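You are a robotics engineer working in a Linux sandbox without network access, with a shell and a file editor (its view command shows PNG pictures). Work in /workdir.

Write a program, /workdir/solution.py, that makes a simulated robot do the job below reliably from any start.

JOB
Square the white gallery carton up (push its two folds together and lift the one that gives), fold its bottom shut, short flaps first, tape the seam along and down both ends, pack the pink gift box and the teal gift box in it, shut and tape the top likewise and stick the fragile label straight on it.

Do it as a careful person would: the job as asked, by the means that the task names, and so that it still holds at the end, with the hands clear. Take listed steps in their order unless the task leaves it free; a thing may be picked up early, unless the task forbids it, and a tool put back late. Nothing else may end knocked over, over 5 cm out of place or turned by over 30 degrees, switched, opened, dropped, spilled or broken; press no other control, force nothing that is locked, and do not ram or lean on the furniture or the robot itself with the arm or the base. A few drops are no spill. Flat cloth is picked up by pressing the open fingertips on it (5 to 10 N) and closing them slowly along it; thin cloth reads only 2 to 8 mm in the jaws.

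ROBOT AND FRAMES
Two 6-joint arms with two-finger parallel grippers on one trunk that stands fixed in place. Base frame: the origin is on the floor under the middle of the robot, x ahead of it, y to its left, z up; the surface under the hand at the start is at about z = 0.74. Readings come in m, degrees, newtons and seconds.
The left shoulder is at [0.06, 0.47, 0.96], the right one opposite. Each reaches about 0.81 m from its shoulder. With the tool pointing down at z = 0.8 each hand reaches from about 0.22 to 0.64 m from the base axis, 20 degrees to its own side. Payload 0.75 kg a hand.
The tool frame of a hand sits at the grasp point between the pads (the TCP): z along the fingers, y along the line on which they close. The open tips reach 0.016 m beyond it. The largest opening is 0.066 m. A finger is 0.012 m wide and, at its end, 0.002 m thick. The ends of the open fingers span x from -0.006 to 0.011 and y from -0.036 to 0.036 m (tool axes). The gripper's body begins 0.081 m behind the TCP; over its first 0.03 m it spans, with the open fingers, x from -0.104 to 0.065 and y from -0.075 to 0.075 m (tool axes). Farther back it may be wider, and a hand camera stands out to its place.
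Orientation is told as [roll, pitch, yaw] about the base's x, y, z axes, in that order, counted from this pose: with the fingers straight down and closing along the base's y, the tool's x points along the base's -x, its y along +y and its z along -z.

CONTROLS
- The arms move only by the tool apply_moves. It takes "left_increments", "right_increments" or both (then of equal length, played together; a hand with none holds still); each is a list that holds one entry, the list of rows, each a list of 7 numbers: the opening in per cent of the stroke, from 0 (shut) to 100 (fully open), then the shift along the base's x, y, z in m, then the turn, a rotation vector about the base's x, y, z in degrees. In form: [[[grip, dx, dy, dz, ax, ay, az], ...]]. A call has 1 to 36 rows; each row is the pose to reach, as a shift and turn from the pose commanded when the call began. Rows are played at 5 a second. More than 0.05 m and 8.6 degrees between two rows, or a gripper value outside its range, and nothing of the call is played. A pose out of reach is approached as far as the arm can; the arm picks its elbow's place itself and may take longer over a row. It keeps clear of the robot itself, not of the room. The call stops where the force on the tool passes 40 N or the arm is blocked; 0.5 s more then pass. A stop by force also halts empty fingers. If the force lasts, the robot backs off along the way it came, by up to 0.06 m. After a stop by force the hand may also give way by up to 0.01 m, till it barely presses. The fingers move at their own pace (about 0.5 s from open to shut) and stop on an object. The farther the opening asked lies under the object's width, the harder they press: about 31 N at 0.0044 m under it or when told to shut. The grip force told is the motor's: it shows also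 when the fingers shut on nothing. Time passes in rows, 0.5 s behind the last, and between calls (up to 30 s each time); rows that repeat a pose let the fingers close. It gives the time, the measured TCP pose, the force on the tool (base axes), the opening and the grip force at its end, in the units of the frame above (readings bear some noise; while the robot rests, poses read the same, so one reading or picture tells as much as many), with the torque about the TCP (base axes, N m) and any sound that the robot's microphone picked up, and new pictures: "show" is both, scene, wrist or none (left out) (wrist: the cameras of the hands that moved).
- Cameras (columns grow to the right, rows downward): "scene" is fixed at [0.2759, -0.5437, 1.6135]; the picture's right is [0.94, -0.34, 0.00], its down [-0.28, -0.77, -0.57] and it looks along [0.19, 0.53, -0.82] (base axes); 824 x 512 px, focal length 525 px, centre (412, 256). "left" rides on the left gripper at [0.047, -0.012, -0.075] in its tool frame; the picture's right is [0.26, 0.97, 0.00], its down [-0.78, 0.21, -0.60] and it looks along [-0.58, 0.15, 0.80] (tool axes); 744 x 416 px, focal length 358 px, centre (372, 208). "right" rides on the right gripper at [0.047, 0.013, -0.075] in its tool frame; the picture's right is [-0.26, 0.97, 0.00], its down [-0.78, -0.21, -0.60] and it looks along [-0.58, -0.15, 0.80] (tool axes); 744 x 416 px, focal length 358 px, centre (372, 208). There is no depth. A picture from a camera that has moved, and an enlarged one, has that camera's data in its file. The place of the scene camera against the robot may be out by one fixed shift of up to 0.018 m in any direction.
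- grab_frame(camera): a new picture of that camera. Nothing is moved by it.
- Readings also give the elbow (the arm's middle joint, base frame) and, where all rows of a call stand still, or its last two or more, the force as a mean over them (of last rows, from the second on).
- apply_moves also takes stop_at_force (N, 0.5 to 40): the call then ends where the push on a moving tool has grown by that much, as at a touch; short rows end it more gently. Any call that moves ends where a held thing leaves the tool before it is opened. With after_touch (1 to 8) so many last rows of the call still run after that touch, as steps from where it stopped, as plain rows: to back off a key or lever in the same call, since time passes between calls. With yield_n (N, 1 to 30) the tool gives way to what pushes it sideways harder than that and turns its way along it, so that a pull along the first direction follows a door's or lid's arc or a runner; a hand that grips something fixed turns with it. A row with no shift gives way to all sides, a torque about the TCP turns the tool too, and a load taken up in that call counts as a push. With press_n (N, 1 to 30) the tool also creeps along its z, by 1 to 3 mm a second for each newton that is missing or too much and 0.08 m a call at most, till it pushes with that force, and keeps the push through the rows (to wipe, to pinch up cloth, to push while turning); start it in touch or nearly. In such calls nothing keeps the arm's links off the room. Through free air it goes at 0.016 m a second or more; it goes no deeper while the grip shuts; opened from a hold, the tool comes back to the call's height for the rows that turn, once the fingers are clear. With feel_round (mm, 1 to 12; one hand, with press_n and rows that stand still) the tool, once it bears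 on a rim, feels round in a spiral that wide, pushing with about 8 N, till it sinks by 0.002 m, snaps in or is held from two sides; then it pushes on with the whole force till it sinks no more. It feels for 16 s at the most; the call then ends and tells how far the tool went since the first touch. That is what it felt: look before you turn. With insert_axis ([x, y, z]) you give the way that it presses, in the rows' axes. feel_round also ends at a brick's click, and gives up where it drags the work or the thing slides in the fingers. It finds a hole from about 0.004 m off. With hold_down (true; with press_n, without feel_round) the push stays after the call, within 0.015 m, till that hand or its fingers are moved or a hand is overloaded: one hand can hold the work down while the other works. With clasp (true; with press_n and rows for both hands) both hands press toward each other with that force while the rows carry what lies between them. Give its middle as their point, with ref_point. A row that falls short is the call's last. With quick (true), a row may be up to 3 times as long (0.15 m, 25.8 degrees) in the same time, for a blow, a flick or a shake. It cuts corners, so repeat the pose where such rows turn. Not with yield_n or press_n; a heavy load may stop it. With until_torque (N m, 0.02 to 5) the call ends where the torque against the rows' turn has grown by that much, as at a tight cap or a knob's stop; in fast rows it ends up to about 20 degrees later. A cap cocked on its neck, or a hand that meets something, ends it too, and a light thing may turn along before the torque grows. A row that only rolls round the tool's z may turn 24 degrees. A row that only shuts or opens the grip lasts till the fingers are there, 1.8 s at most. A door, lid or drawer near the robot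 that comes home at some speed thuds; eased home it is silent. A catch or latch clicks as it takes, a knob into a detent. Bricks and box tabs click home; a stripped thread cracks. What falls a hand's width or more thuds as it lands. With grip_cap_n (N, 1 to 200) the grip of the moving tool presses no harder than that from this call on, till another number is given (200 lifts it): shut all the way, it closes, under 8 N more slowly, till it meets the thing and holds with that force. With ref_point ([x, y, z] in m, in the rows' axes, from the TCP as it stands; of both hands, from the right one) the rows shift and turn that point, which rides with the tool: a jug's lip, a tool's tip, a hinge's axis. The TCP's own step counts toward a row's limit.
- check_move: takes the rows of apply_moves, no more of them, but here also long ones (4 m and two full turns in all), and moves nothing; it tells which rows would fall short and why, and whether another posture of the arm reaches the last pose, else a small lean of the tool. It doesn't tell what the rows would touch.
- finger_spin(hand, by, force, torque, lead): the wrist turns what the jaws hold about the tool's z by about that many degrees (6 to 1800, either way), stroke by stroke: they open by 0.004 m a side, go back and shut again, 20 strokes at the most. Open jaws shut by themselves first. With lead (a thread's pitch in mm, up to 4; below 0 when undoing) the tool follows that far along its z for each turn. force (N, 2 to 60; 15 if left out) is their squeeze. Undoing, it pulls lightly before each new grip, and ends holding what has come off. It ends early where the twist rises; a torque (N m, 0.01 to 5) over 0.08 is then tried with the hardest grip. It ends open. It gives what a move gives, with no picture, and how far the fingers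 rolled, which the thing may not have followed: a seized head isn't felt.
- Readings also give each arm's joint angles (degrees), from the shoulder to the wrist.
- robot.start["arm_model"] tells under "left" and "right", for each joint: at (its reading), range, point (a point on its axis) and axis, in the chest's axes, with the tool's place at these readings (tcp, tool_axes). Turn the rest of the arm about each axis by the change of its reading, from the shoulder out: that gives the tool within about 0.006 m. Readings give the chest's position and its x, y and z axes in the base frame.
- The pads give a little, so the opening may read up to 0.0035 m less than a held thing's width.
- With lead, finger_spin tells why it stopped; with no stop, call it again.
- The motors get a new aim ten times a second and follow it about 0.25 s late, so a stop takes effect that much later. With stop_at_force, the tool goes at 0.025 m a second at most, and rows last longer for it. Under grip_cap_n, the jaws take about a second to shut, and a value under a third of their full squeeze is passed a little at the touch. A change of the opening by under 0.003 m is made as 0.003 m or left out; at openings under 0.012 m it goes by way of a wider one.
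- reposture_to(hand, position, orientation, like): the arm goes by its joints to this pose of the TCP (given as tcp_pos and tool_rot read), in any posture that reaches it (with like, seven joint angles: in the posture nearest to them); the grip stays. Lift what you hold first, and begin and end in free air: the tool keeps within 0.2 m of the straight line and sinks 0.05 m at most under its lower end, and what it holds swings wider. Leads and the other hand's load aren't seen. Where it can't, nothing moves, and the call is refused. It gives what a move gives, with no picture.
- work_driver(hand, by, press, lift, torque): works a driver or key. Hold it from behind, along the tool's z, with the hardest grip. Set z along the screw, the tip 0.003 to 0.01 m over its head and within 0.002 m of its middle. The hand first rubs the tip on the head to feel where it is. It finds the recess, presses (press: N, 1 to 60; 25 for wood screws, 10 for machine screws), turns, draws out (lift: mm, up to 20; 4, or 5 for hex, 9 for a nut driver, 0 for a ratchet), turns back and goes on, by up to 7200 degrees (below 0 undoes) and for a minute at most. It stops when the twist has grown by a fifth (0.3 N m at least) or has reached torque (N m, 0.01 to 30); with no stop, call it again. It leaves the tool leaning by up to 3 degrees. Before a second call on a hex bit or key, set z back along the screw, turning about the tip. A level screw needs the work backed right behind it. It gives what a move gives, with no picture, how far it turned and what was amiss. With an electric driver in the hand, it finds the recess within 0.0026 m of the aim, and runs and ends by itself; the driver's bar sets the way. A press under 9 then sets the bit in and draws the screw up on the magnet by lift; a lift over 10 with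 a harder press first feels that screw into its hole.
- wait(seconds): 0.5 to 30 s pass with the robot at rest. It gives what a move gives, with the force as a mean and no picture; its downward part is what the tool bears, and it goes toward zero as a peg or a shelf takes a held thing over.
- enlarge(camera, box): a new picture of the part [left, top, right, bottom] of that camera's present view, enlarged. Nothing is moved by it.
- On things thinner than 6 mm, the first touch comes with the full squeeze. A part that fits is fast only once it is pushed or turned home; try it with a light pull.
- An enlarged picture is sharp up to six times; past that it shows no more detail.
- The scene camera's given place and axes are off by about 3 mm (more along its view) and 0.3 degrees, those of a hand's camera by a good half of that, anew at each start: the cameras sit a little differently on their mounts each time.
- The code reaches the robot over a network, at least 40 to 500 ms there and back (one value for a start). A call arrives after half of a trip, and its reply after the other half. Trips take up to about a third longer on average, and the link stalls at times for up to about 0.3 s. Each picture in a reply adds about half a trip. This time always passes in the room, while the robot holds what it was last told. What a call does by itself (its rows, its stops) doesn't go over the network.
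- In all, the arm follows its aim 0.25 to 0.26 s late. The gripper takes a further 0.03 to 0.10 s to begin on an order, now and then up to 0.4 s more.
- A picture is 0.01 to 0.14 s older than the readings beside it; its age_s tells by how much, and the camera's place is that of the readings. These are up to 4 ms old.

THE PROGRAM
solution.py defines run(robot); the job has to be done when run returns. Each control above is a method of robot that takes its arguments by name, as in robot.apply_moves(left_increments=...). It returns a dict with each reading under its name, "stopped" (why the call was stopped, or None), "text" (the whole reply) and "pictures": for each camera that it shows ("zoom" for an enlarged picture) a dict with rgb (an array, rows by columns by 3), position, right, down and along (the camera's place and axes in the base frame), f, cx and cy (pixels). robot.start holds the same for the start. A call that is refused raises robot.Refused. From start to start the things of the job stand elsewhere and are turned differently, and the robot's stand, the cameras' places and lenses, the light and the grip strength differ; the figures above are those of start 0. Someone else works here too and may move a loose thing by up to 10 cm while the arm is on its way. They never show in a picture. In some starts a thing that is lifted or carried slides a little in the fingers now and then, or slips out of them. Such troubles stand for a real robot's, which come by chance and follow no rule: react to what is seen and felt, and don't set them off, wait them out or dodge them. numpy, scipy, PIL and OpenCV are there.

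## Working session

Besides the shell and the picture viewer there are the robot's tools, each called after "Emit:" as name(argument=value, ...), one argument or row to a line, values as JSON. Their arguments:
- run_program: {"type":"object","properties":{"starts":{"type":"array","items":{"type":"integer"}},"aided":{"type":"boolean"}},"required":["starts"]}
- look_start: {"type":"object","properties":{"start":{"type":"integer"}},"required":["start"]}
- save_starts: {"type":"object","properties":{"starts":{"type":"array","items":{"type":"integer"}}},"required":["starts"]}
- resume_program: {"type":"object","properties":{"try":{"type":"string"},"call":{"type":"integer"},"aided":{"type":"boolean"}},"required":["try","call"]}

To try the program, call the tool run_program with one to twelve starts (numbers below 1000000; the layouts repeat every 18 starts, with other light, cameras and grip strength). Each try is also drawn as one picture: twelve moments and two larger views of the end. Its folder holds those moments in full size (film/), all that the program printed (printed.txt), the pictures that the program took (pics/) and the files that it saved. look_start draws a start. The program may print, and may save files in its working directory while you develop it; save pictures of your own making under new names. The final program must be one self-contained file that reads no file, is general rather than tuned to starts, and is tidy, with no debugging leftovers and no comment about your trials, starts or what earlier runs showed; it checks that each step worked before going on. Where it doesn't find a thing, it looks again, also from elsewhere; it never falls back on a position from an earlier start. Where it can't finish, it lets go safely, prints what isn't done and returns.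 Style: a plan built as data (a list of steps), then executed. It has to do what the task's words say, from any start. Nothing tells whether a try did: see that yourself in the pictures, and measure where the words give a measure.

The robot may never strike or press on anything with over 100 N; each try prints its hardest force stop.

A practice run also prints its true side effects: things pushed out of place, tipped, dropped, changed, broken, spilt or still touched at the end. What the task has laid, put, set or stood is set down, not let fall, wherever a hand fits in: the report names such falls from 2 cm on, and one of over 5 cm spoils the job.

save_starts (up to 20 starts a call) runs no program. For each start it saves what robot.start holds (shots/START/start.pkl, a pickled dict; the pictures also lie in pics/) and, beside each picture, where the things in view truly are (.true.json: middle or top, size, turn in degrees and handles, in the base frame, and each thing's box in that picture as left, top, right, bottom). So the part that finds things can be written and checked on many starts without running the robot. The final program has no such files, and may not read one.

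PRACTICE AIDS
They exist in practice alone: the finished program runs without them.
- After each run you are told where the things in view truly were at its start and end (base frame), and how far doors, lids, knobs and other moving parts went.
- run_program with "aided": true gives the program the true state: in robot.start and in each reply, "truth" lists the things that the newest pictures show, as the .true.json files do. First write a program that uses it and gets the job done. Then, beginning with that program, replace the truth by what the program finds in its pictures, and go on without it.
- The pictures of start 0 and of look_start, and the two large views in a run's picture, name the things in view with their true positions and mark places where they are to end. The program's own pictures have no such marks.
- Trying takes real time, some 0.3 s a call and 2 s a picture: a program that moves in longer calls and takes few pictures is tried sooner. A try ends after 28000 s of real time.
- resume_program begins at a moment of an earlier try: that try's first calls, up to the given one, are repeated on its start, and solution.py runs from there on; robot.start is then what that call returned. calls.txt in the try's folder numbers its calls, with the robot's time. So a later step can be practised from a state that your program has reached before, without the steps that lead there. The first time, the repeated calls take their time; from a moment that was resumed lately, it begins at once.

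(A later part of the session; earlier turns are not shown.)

View /workdir/pics/m.png

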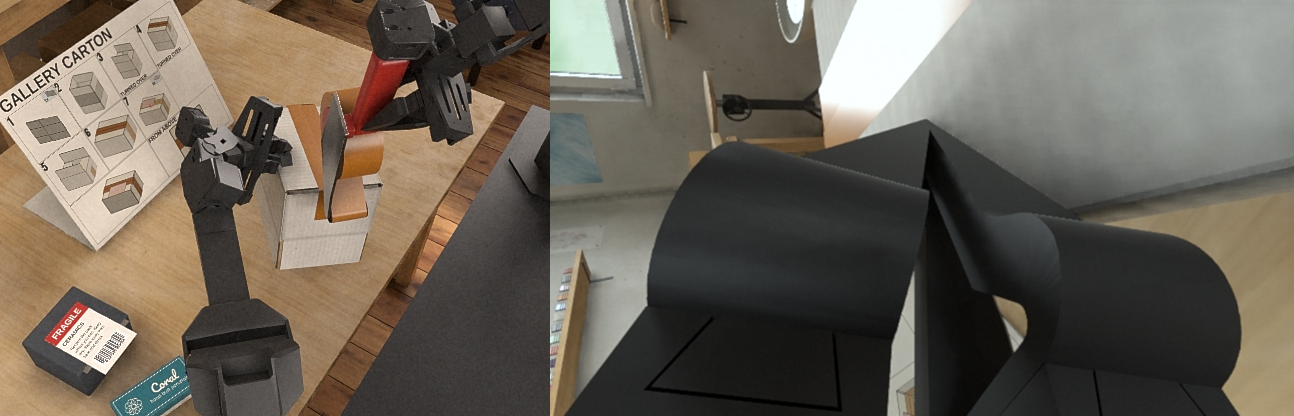

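```bash
cd /workdir; ls; ls src dev; wc -c src/*; cat src/n_tape.py
```

```text
__pycache__
dev
pics
runs
shots
solution.py
src
src_098
src_106
start0
dev:
cal1.py
cal2.py
cal3.py
dev3.py
devrig.py
dry.py
ed.py
evalc.py
evalg.py
grid.py
kin.py
last
layouts.pkl
lib.py
log
mk
mklay.py
mont.py
old
ov.py
ovl.py
plan.py
resume.txt
rig.py
see
sum
t.py
tr.py
x1.py
x2.py
x3.py
x4.py

src:
a_geom.py
b_arm.py
c_view.py
d_rig.py
e_space.py
f_mover.py
g_things.py
h_sight.py
i_eyes.py
j_hands.py
k_square.py
l_turn.py
m_fold.py
n_tape.py
o_pack.py
p_job.py
  3592 src/a_geom.py
  5137 src/b_arm.py
  4135 src/c_view.py
 10846 src/d_rig.py
  8434 src/e_space.py
  4350 src/f_mover.py
 11584 src/g_things.py
  9098 src/h_sight.py
 12309 src/i_eyes.py
  5022 src/j_hands.py
  7538 src/k_square.py
  5409 src/l_turn.py
  6997 src/m_fold.py
 12975 src/n_tape.py
  8055 src/o_pack.py
  3919 src/p_job.py
119400 total


# ------------------------------------------------------------------- taping

GUN_GRIP = vec(-0.042, -0.017, 0)
GUN_SLANTS = [(lean, pitch) for lean in (0, 7, -7) for pitch in (35, 44, 27, 19, 10)]    # of the hand that takes it
GUN_SUNK = Frame(GUN_GRIP, aimed(0, 54, 180))    # lifted, the gun sinks till its handle meets the hand
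GUN_PLAY = 0.005, 0.004, 0.005, 1, 5, 3    # how far it may shift and turn in the fingers
GUN_TWISTED = 0.0243    # the opening of the fingers
TRAILING = 18    # with this lean the roller follows the hand like a caster
GUN_PARKED = -0.54    # no farther left than this, it is clear of the carton's way
OVER_END, OVER_TOP = LENGTH / 2 + CARD + ROLLER_RADIUS, LID + ROLLER_RADIUS    # the roller's axis, in touch


class Taping(Folding):
    """Runs a strip up the far end wall, along the seam and down the near end wall."""

    def __init__(self, robot):
        super().__init__(robot)
        self.gun_home = None
        self.strips = {'bottom': 0, 'top': 0}    # each further strip is pressed on harder

    def take_gun(self):
        def taking_the_gun(lean, pitch):
            grip = self.things['gun'].frame @ Frame(GUN_GRIP, rx(lean) @ aimed(0, pitch, 180))
            return [backed(grip, 0.07), grip, grip + Z * 0.06, grip + Z * 0.15]

        if 'gun' not in self.things:
            return
        path = taking_the_gun(*self.close_in('gun', Way('right', taking_the_gun, GUN_SLANTS, STROKE))[0])
        self.gun_home = self.gun_home or self.things['gun'].frame
        self.go('right', path[1], 0.015)
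        self.settle('right')
        self.take('right', 'gun', (0.016, 0.025), 16)
        self.go('right', path[2:], 0.012)
        self.go('right', 0.0, hold=2, options={'grip_cap_n': FULL_GRIP})
        self.hold('right', 'gun', self.held['right'].thing, GUN_SUNK)

    def see_gun(self):
        """Measures how the gun sits in the hand, and tells whether it was seen there."""
        _, gun, grip = self.held['right']
        points, pose = self.carried('right').edges()[0], self.pose('right')
        views = [self.picture(camera, 'gun', points) for camera in ('scene', 'left')]
        fits = []
        for swing in (0, -10, 10, -20):
            fits.append(Fit(lambda p: gun.at(pose @ Frame(p[:3], spin(p[3:] + Y * swing)) @ grip.inverse()), GUN_PLAY, views))
            if fits[-1].borne > SURE:
                break
        fit = max(fits, key=lambda fit: fit.borne)
        if fit.borne > 0.45:
            self.hold('right', 'gun', gun, fit.thing.frame.inverse() @ pose)
        return fit.borne > 0.45

    def lay_gun(self, place):
        """The nose touches down first, and the handle turns level in the fingers."""
        def laying_the_gun(lean, pitch):
            grip = place @ Frame(self.held['right'].grip.p * vec(1, 1, 0), rx(lean) @ aimed(0, pitch, 180))
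            return [grip + Z * 0.15, grip + Z * 0.06, grip + Z * 0.002, backed(grip, 0.07)]

        path = laying_the_gun(*self.approach('right', laying_the_gun, GUN_SLANTS, None, ('table',)))
        self.go('right', path[1:3], 0.008, hold=2, options={'grip_cap_n': 16})
        self.release('right', STROKE, place)
        self.go('right', path[3])

    def gun_is_home(self):
        return self.see('gun').frame.near(self.gun_home, 0.025, 12)

    def return_gun(self):
        self.take_gun()
        self.lay_gun(self.gun_home)

    def is_taped(self):
        """Each short piece of the strip has to show in some view; the tape's gloss can hide it from one."""
        if not self.strips[self.end]:
            return False
        frame = self.see('carton').level()
        pieces = ([frame @ Frame(vec(x, 0, LID)) for x in np.linspace(-0.094, 0.094, 12)]
                  + [frame @ Frame(vec(way * (LENGTH / 2 + CARD), 0, z), ry(90 * way))
                     for way in (-1, 1) for z in (0.008, 0.025, 0.041)])
        points = np.array([piece(grid((-0.003, 0.003), (-0.015, 0.015), 0.006)) for piece in pieces])
        taped = np.zeros(len(pieces), bool)
        for camera, way in (('scene', 0), ('right', -1), ('left', 1)):
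            if camera == 'scene':
                self.clear_view(points.reshape(-1, 3))
                view = self.picture(camera, 'carton', points.reshape(-1, 3))
            else:
                view = self.look(camera, 'carton', frame(0.08 * way, 0, 0.04), 0.24, frame.R @ unit(Z + X * way), 20)
                self.rest(camera)
            facing = np.array([unit(view.frame.p - piece.p) @ piece.R[:, 2] > 0.35 for piece in pieces])
            shown = view.shows(points.reshape(-1, 3)).reshape(points.shape[:2])
            taped |= facing & ((shown * view.likeness('tape', view.project(points))).mean(1) > 0.7)
            print('tape', camera, ''.join('#' if t else '.' for t in taped))
            if taped[:12].sum() < 4:
                self.least_fold(LONG)
                break
        return taped.all()

    def tape(self):
        def hold(roll, pitch, height=0.0):
            frame = self.things['carton'].frame
            return placed(frame(0.066, 0, LID + height), frame.R @ aimed(180, pitch, roll), TIP)

        def holding_the_flaps(*option):
            return [hold(*option, height) for height in (0.075, 0.03, 0)]

        self.take_gun()
        self.rest('right')
        where, = self.close_in('carton', Way('left', holding_the_flaps, [
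            (roll, pitch) for pitch in (45, 55) for roll in (0, 180)], STROKE))
        self.go('left', [hold(*where, 0.04), hold(*where, 0.015)], 0.005)
        self.press('left', hold(*where), -Z * 14)
        if abs(self.things['carton'].frame.local(self.pose('left')(TIP))[2] - LID) > 0.008:
            raise Trouble('the long flaps are not held down')
        self.expect_flaps({side: 90 for side in LONG})
        self.glance('carton', 'left')
        self.strips[self.end] += 1
        for leg in (self.tape_far_wall, self.tape_seam, self.tape_near_wall):
            try:
                leg(min(1.4, 0.8 + 0.2 * self.strips[self.end]))
            except Slipped:
                raise
            except Trouble:
                with contextlib.suppress(Trouble):
                    self.come_off(0.015, OVER_TOP + 0.015)
                raise
        self.lift_off('left', 0.06)
        self.rest('left')
        home = self.gun_home
        self.lay_gun(home + Y * min(0, GUN_PARKED - home.p[1]) if self.end == 'bottom' else home)

    def nose(self, x, z, lean, twist=0, force=Z * 0):
        """The hand that has the gun's roller at this place of the carton, pushing with this force.
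        The gun leans toward the near end; under load it twists in the fingers."""
        frame, grip = self.things['carton'].level(), self.held['right'].grip
        gun = placed(vec(x, 0, z), ry(lean) @ np.column_stack([-Z, -X, Y]), GUN_ROLLER)
        hand = frame @ gun @ grip.turned(rz(-twist), grip.p)
        return self.pressing('right', hand, frame.R @ force, grip.local(GUN_ROLLER)) if force.any() else hand

    def roller(self, twist=0):
        """Where the roller is, in the carton's frame."""
        grip = self.held['right'].grip
        return self.things['carton'].level().local(self.pose('right')(grip.turned(rz(-twist), grip.p).local(GUN_ROLLER)))

    def roll(self, *frames):
        """Moves the gun in short pieces; the fingers are forced open if it catches."""
        for frame in frames:
            self.go('right', frame, 0.004, turn=3)
            if self.width('right') > GUN_TWISTED:
                raise Trouble('the gun has caught on the carton')

    def roll_to(self, x, z, lean, twist, force):
        """Rolls to a place under load, and makes up what the arm misses it by along the face."""
        aim = place = vec(x, 0, z)
        for _ in range(3):
            self.roll(self.nose(aim[0], aim[2], lean, twist, force))
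            miss = (place - self.roller(twist)) * np.abs(np.cross(unit(force), Y))
            if np.abs(miss).max() < 0.004:
                return
            aim = aim + np.clip(0.8 * miss, -0.01, 0.01)

    def hover(self, *place):
        """Brings the roller exactly to a place in the air."""
        self.see_gun()
        self.roll(self.nose(*place))
        self.settle('right')

    def come_off(self, outward, height):
        """Takes the roller from where it truly is out from a wall, and up to this height."""
        (x, _, z), pose, frame = self.roller(), self.pose('right'), self.things['carton'].level()
        outward *= np.sign(x) * (abs(x) > LENGTH / 2 and z < OVER_TOP)
        self.go('right', [pose + frame.R @ vec(outward, 0, up) for up in (0.004, max(0.01, height - z))], 0.006)

    def steepest(self, path, leans):
        """The first of these leans at which the right hand follows the path with ease."""
        ranking = self.choose('right', path, [(lean,) for lean in leans], None, ('carton', 'left'), free_start=False)
        return max((lean for score, (lean,), _ in ranking if score > min(0.4, 0.9 * ranking[0][0])), key=abs)

    def tape_far_wall(self, push):
        def starting_the_strip(lean):
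            return [self.nose(-OVER_END - 0.025, 0.025, lean), self.nose(-OVER_END - 0.006, -0.002, lean),
                    self.nose(-OVER_END, 0.05, lean, 3), self.nose(-0.1, OVER_TOP, 0), self.nose(0, OVER_TOP, TRAILING)]

        lean = self.steepest(starting_the_strip, range(-58, -39, 3))
        self.approach('right', starting_the_strip, [(lean,)], None, ('carton', 'left'))
        if not self.see_gun():
            raise Trouble('the gun was not seen in the hand')
        self.hover(-OVER_END - 0.006, 0, lean)
        for z in (0.002, 0.023, 0.04):
            self.roll_to(-OVER_END, z, lean, 2.5, X * 7 * push)
        self.come_off(0.004, OVER_TOP + 0.008)
        self.roll(self.nose(-OVER_END, OVER_TOP + 0.014, -25), self.nose(-0.095, OVER_TOP + 0.016, TRAILING))

    def tape_seam(self, push):
        """Halfway, the tape holds the flaps, and the left hand makes way."""
        def along(*xs):
            self.roll(*[self.nose(x, top, TRAILING, 0, force) for x in xs])

        self.hover(-0.086, OVER_TOP + 0.006, TRAILING)
        self.roll(self.nose(-0.086, OVER_TOP - 0.008, TRAILING))
        top, force = np.clip(self.roller()[2], OVER_TOP - 0.008, OVER_TOP + 0.004), -Z * 10 * push
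        self.roll_to(-0.092, top, TRAILING, 0.5, force)
        if self.roller()[2] < top - 0.008:
            raise Trouble('the gun has run off the carton')
        along(-0.07, -0.038, -0.005)
        steady = self.make_way()
        along(0.03, 0.065)
        self.roll_to(0.095, top, TRAILING, 0.5, force)
        self.roll(self.nose(0.098, top + 0.01, 35))
        self.go('left', [steady + Z * 0.02, steady + Z * 0.005], 0.01)
        self.press('left', steady, -Z * 14)

    def make_way(self):
        """Takes the left hand aside, and gives the pose in which it can steady the carton later on."""
        frame = self.things['carton'].level()

        def steadying_the_carton(x, y, yaw, pitch, roll):
            steady = placed(frame(x, y, LID), frame.R @ aimed(yaw, pitch, roll), TIP)
            return [steady + Z * 0.03, steady]

        def waiting(aside, height):
            return [steady + Z * height - frame.R[:, 1] * aside]

        rest = [self.nose(*place) for place in ((0.096, OVER_TOP, TRAILING), (OVER_END, 0.05, 55), (OVER_END, 0, 55), (OVER_END, 0, 35))]
        swept = [self.own_boxes('right', q) for q in self.arms['right'].follow([self.aim('right')] + rest, self.goal['right'])]
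        self.go('left', [self.pose('left') + frame.R @ vec(x, 0, z) for x, z in ((0, 0.005), (0.02, 0.025))], 0.01)
        with self.keeping_clear(swept[1:]):
            _, where, _ = self.choose('left', steadying_the_carton, [
                (x, y, yaw, pitch, roll) for y in (-0.03, -0.04) for x in (0, -0.025) for yaw in (100, 115, 130, 145)
                for pitch in (45, 60) for roll in (0, 180, 90, -90)], 0.0, ('carton', 'right'), free_start=False)[0]
        steady = steadying_the_carton(*where)[1]
        self.approach('left', waiting, list(itertools.product((0.04, 0.06, 0.08, 0.11, 0.14), (0.03, 0.06, 0.1))), 0.0)
        return steady

    def tape_near_wall(self, push):
        """At the end the gun tips back onto its blade."""
        def ending_the_strip(lean):
            return [self.nose(OVER_END + 0.008, z, lean) for z in (OVER_TOP + 0.008, 0)]

        lean = self.steepest(ending_the_strip, range(75, 53, -3))
        self.roll(self.nose(0.105, OVER_TOP + 0.008, lean), self.nose(OVER_END + 0.008, OVER_TOP, lean))
        self.hover(OVER_END + 0.006, 0.048, lean)
        self.roll(self.nose(OVER_END - 0.003, 0.041, lean))
        for z, twist in ((0.04, -1.5), (0.023, -2), (0.004, -2)):
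            self.roll_to(OVER_END, z, lean, twist, -X * 8 * push)
        self.roll(*[self.nose(OVER_END, 0.002, angle, 0, -X * 2) for angle in (lean, 35)])
        self.go('right', [self.nose(OVER_END + 0.03, 0.002, 30), self.nose(OVER_END + 0.03, 0.12, 20)], 0.01)
```

```bash
cd /workdir; cat src/d_rig.py src/j_hands.py
```

```text
# ------------------------------------------------------------------ motion

class Drive:
    """How far each joint's order has to lead it against sag and friction; learnt on the way."""

    def __init__(self):
        self.up, self.down = JOINT_FRICTION.copy(), -JOINT_FRICTION
        self.way = np.zeros(6)         # the way each joint last went, from -1 to 1
        self.learnt_at = np.full(6, 999.0)

    def order(self, q, way):
        return q - joint_sag(q) + (1 + way) / 2 * self.up + (1 - way) / 2 * self.down

    def learn(self, q, miss):
        miss = 0.6 * np.clip(miss, -1.5, 1.5) * (np.abs(self.way) > 0.8)
        elsewhere = np.abs(q - self.learnt_at).max() > 8
        self.up += miss * ((self.way > 0) | elsewhere)
        self.down += miss * ((self.way < 0) | elsewhere)
        middle, half = (self.up + self.down) / 2, (self.up - self.down) / 2
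        half = np.clip(half, 0.4 * JOINT_FRICTION, 1.8 * JOINT_FRICTION)
        self.up, self.down, self.learnt_at = middle + half, middle - half, q


class Rig:
    """Moves the hands to true poses."""

    def __init__(self, robot):
        self.robot, self.reading = robot, dict(robot.start)
        self.arms = {h: Arm(h) for h in HANDS}
        self.drives = {h: Drive() for h in HANDS}
        self.goal = {h: self.q(h) for h in HANDS}         # joint readings aimed at
        self.command = {h: self.read_pose(h) for h in HANDS}    # what the robot was last told
        self.adrift = set(HANDS)                          # hands whose command is known only roughly
        self.opening = {h: STROKE for h in HANDS}
        self.loads = {h: None for h in HANDS}             # boxes that ride on a tool, in its axes
        self.scene_errors = np.zeros(6)

    def call(self, name, **arguments):
        try:
            reply = getattr(self.robot, name)(**arguments)
        except self.robot.Refused as refusal:
            raise Trouble(f'{name} was refused: {refusal}')
        self.reading.update(reply)
        return reply

    def read_pose(self, h):
        R = Rotation.from_euler('xyz', self.reading[h + '_tool_rot'], degrees=True).as_matrix()
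        return Frame(self.reading[h + '_tcp_pos'], R @ DOWN)

    def q(self, h):
        """The joint readings, refined by the tool pose, which is told more finely."""
        coarse = np.delete(np.array(self.reading[h + '_joint angles'], float), 2)
        pose = self.read_pose(h)
        fine = self.arms[h].solve_nominal(pose.p, pose.R)
        return next((q for q in (fine, flipped(fine)) if np.abs(q - coarse).max() < 0.5), coarse)

    def pose(self, h):
        return self.arms[h].pose(self.q(h))

    def aim(self, h):
        return self.arms[h].pose(self.goal[h])

    def force(self, h):
        return np.array(self.reading[h + '_ft_force'], float)

    def pressing(self, h, frame, force, point=TIP):
        """The pose to aim at so that the hand, stopped at frame, pushes with this force."""
        arm = self.arms[h]
        q = min(arm.solve([frame])[:, 0], key=lambda q: np.abs(wrap(q - self.goal[h])).sum())
        if not np.isfinite(q).all():
            raise Trouble(f'the {h} hand cannot reach {frame.p.round(3)}')
        return arm.pose(q + arm.give(q, point) @ force)

    def effort(self, h, point=TIP):
        """The force with which this point of the hand pushes, from how far the joints lag."""
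        q = self.q(h)
        weight = 1 / (JOINT_FRICTION + 0.2)
        return np.linalg.lstsq(self.arms[h].give(q, point) * weight[:, None], (self.goal[h] - q) * weight)[0]

    def width(self, h):
        return self.reading[h + '_gripper_width']

    def view(self, camera, picture=None):
        picture = picture or self.call('grab_frame', camera=camera)['pictures'][camera]
        view = View(picture) if camera == 'scene' else View(picture, self.arms[camera], self.q(camera))
        view.frame = view.camera(self.scene_errors if camera == 'scene' else self.arms[camera].errors)
        return view

    def repose(self, h, q):
        """Goes to joint readings by an absolute order, after which the command is known exactly.
        Tells whether the robot took the order."""
        pose = self.arms[h].nominal(q - joint_sag(q))
        rpy = Rotation.from_matrix(pose.R @ DOWN).as_euler('xyz', degrees=True)
        try:
            self.call('reposture_to', hand=h, position=pose.p.tolist(), orientation=rpy.tolist(),
                      like=np.insert(q, 2, 0).tolist())
        except Trouble:
            return False
        self.command[h], self.goal[h], self.drives[h].way = pose, q, np.zeros(6)
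        self.adrift.discard(h)
        return True

    def orders(self, tracks):
        """Rows of {hand: (ordered pose, opening, joint angles, way)}, each short enough to be played."""
        last = {h: (self.command[h], self.opening[h], self.goal[h], self.drives[h].way) for h in tracks}
        rows = []
        for i in range(len(next(iter(tracks.values()))[0])):
            row = {}
            for h, (joints, openings) in tracks.items():
                step, way = joints[i] - last[h][2], last[h][3]
                way = way + (np.sign(step) - way) * (1 - np.exp(-(step / 0.03) ** 2))
                row[h] = self.arms[h].nominal(self.drives[h].order(joints[i], way)), openings[i], joints[i], way
            n = 1 + int(max(max(np.linalg.norm(row[h][0].p - last[h][0].p) / 0.049,
                                angle_between(row[h][0].R, last[h][0].R) / 8.4) for h in row))
            rows += [{h: (last[h][0].toward(row[h][0], k / n), *row[h][1:]) for h in row} for k in range(1, n + 1)]
            last = row
        return rows

    def play(self, tracks, hold=0, **options):
        """Plays {hand: (rows of joint angles, openings)}, then stands for hold rows."""
        rows = self.orders(tracks)
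        rows += rows[-1:] * hold
        while rows:
            part = rows[:-(-len(rows) // -(-len(rows) // 36))]
            increments = {h + '_increments': [[[float(np.clip(100 * row[h][1] / STROKE, 0, 100)),
                                                *(row[h][0].p - self.command[h].p).tolist(),
                                                *rotvec(row[h][0].R @ self.command[h].R.T).tolist()] for row in part]]
                          for h in tracks}
            reply = self.call('apply_moves', **increments, **options)
            stopped = reply['stopped']
            self.adrift |= {h for h in HANDS if stopped or f'{h} hand out of reach' in reply['text']}
            if not stopped:
                for h in tracks:
                    self.command[h], self.opening[h], self.goal[h], self.drives[h].way = part[-1][h]
                rows = rows[len(part):]
                continue
            found = re.search(r'row (\d+)', stopped)
            played = int(np.clip(int(found.group(1)), 1, len(part))) if found else 1
            for h in tracks:
                self.opening[h], self.goal[h], self.drives[h].way = part[played - 1][h][1], self.q(h), np.zeros(6)
                self.command[h] = self.arms[h].nominal(self.goal[h] - joint_sag(self.goal[h]))
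            if 'left the tool' not in stopped:
                raise Trouble(f'the move was stopped: {stopped}')
            for h in tracks:
                if self.loads[h] is not None and self.call('wait', seconds=1.5)[h + '_gripper_width'] < 0.015:
                    raise Slipped(stopped)
            rows = rows[played:]    # nothing is lost: a flap has slipped free, or the load has only shifted
            if rows:
                rows = self.orders({h: ([row[h][2] for row in rows], [row[h][1] for row in rows]) for h in tracks})

    def move(self, step=0.03, turn=5.5, hold=0, options=None, **paths):
        """Moves one hand or both along straight pieces. A waypoint is a Frame,
        an opening, or both as a pair; the hands reach their n-th waypoints together."""
        paths = {h: w if isinstance(w, list) else [w] for h, w in paths.items()}
        now = {h: (self.aim(h), self.opening[h]) for h in paths}
        frames, openings = {h: [now[h][0]] for h in paths}, {h: [] for h in paths}
        for i in range(max(map(len, paths.values()))):
            then = {}
            for h, path in paths.items():
                w = path[min(i, len(path) - 1)]
                then[h] = w if isinstance(w, tuple) else (w, now[h][1]) if isinstance(w, Frame) else (now[h][0], w)
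            n = max(1, *(int(np.ceil(max(np.linalg.norm(then[h][0].p - now[h][0].p) / step,
                                         angle_between(now[h][0].R, then[h][0].R) / turn) - 1e-6)) for h in paths))
            for h in paths:
                for t in np.arange(1, n + 1) / n:
                    frames[h].append(now[h][0].toward(then[h][0], t))
                    openings[h].append(now[h][1] + (then[h][1] - now[h][1]) * t)
            now = then
        tracks = {h: (self.arms[h].follow(frames[h], self.goal[h])[1:], openings[h]) for h in paths}
        self.play(tracks, hold, **(options or {}))

    def sweep(self, h, corners, opening=None):
        """Follows straight pieces in joint space. Rows cannot take the wrist through its straight posture."""
        arm, rows, q = self.arms[h], [], self.goal[h]
        for corner in corners:
            line = q + (corner - q) * np.linspace(0, 1, 41)[:, None]
            _, _, p, R = arm.chain(line)
            cost = np.max([np.linalg.norm(np.diff(p, axis=0), axis=1) / 0.034,
                           np.linalg.norm(rotvec(R[1:] @ R[:-1].transpose(0, 2, 1)), axis=1) / 6.0,
                           np.abs(np.diff(line, axis=0)).max(1) / 8.0], axis=0) + 1e-9
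            total = np.r_[0, np.cumsum(cost)]
            n = int(np.ceil(total[-1]))
            rows += [q + (corner - q) * np.interp(total[-1] * (k + 1) / n, total, np.linspace(0, 1, 41))
                     for k in range(n)]
            q = corner
        opening = self.opening[h] if opening is None else opening
        for straight, run in itertools.groupby(range(len(rows)), lambda i: abs(rows[i][4]) < 8):
            run = list(run)
            if not (straight and self.repose(h, rows[min(run[-1] + 1, len(rows) - 1)])):
                self.play({h: ([rows[i] for i in run], [opening] * len(run))})

    def settle(self, *hands, within=0.001, tries=3):
        """Removes what is left of the tracking error, in free air."""
        for _ in range(tries):
            tracks = {}
            for h in hands:
                q, goal = self.q(h), self.goal[h]
                if np.abs(self.aim(h)(TIP) - self.pose(h)(TIP)).max() > within:
                    self.drives[h].learn(q, goal - q)
                    tracks[h] = [goal], [self.opening[h]]
                    self.goal[h] = np.where(np.abs(goal - q) > JOINT_PLAY, q, goal)
            if not tracks:
                return
            self.play(tracks)

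# ---------------------------------------------------------------- handling

Held = namedtuple('Held', 'name thing grip')    # grip: the tool's frame in the thing's
Way = namedtuple('Way', 'hand path options opening ignore', defaults=((),))    # as for Mover.choose
LEAD, TRAIL = vec(0.0005, 0, 0.017), vec(0.01, 0, 0.017)    # the two corners of a finger's end
FULL_GRIP = 200


def backed(frame, distance):
    return frame - frame.R[:, 2] * distance


def touching(point, R):
    """The tool frame that has the lowest corner of its shut fingers at the point."""
    return placed(point, R, min((corner + Y * y for corner in (LEAD, TRAIL) for y in (-0.002, 0.002)), key=lambda c: R[2] @ c))


class Hands(Eyes):
    """Takes hold of things and lets them go."""

    def go(self, h, path, step=0.02, **pace):
        self.move(step, **pace, **{h: path})

    def close_in(self, name, *ways):
        """Takes the hands to the beginnings of their best paths to a thing and looks again from there,
        till the thing has stayed in its place. Gives the paths' options."""
        hands, doubted = [way.hand for way in ways], False
        for _ in range(5):
            chosen = [self.approach(h, path, options() if callable(options) else options, opening, (name, *ignore))
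                      for h, path, options, opening, ignore in ways]
            self.settle(*hands, tries=1)
            if not self.glance(name, *hands) and not doubted:
                doubted = self.see(name)
                continue
            starts = {way.hand: way.path(*option)[0] for way, option in zip(ways, chosen)}
            if all(starts[h].near(self.aim(h), 0.015, 8) for h in hands):
                self.move(0.02, **starts)
                self.settle(*hands)
                return chosen
        raise Trouble(f'the {name} does not stay in its place')

    def take(self, h, name, widths, force=FULL_GRIP):
        """Shuts the fingers on a thing, which has to read between these widths."""
        self.go(h, 0.0, hold=3 if force == FULL_GRIP else 5, options={'grip_cap_n': force})
        if not widths[0] <= self.width(h) <= widths[1]:
            raise Trouble(f'the {name} is not properly in the {h} hand')
        thing = self.things.pop(name)
        self.hold(h, name, thing, thing.frame.inverse() @ self.aim(h))

    def hold(self, h, name, thing, grip):
        self.held[h], self.loads[h] = Held(name, thing, grip), thing.own_shape().at(grip.inverse())

    def carried(self, h):
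        """The thing in this hand, where it is now."""
        return self.held[h].thing.at(self.aim(h) @ self.held[h].grip.inverse())

    def release(self, h, opening, place=None):
        """Opens the fingers; the thing is then expected at this place, or on the table under the hand."""
        thing = self.carried(h)
        self.things[self.held.pop(h).name] = thing.at(place) if place else thing.on_table()
        self.loads[h] = None
        self.go(h, opening, hold=2)

    def put_down(self, h, place):
        def setting_it_down():
            return [frame + Z * 0.05, frame]

        frame = place @ self.held[h].grip
        self.approach(h, setting_it_down, [()], None, ('table',))
        self.go(h, frame + Z * 0.002, 0.008, hold=2)
        self.release(h, STROKE, place)
        self.go(h, backed(frame, 0.07))

    def tip_height(self, h):
        """How far the shut fingers end above the table."""
        pose = self.pose(h)
        return pose.p[2] - touching(Z * TABLE_TOP, pose.R).p[2]

    def press(self, h, frame, force):
        self.go(h, self.pressing(h, frame, force), 0.005, hold=1)

    def feel_down(self, h, frame):
        """Goes down to the frame in short steps, and no farther than to a firm touch; a folded arm is stiff."""
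        start = self.aim(h)
        for t in np.linspace(0.4, 1, 7):
            self.go(h, start.toward(frame, t), 0.004, hold=1)
            if self.force(h)[2] > 16:
                return

    def lift_off(self, h, height=0.05):
        """Takes a pressing hand straight up from where it truly is."""
        frame = self.pose(h)
        self.go(h, [frame + Z * 0.005, frame + Z * height], 0.01)

    def withdraw(self, h):
        """Gets the hand clear of whatever it is near, and takes it to its place of rest."""
        now, tool, around = self.pose(h), self.tool(h), self.surroundings(h)
        if self.own_boxes(h, self.q(h)[None]).gaps(around)[0] < 0.008:
            back, best = -now.R[:, 2], (-np.inf, None)
            for way in (back, Z, unit(back + Z), unit(back * vec(1, 1, 0) + Z * 0.1)):
                frames = [now + way * distance for distance in np.linspace(0, 0.1, 11)]
                try:
                    q = self.arms[h].follow(frames, self.q(h))
                except Trouble:
                    continue
                best = max(best, (arm_boxes(self.arms[h], q, tool).gaps(around, 0.01).sum(), frames), key=lambda b: b[0])
            if best[1]:
                self.go(h, [now, best[1][-1]], 0.012)
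        self.rest(h)
```

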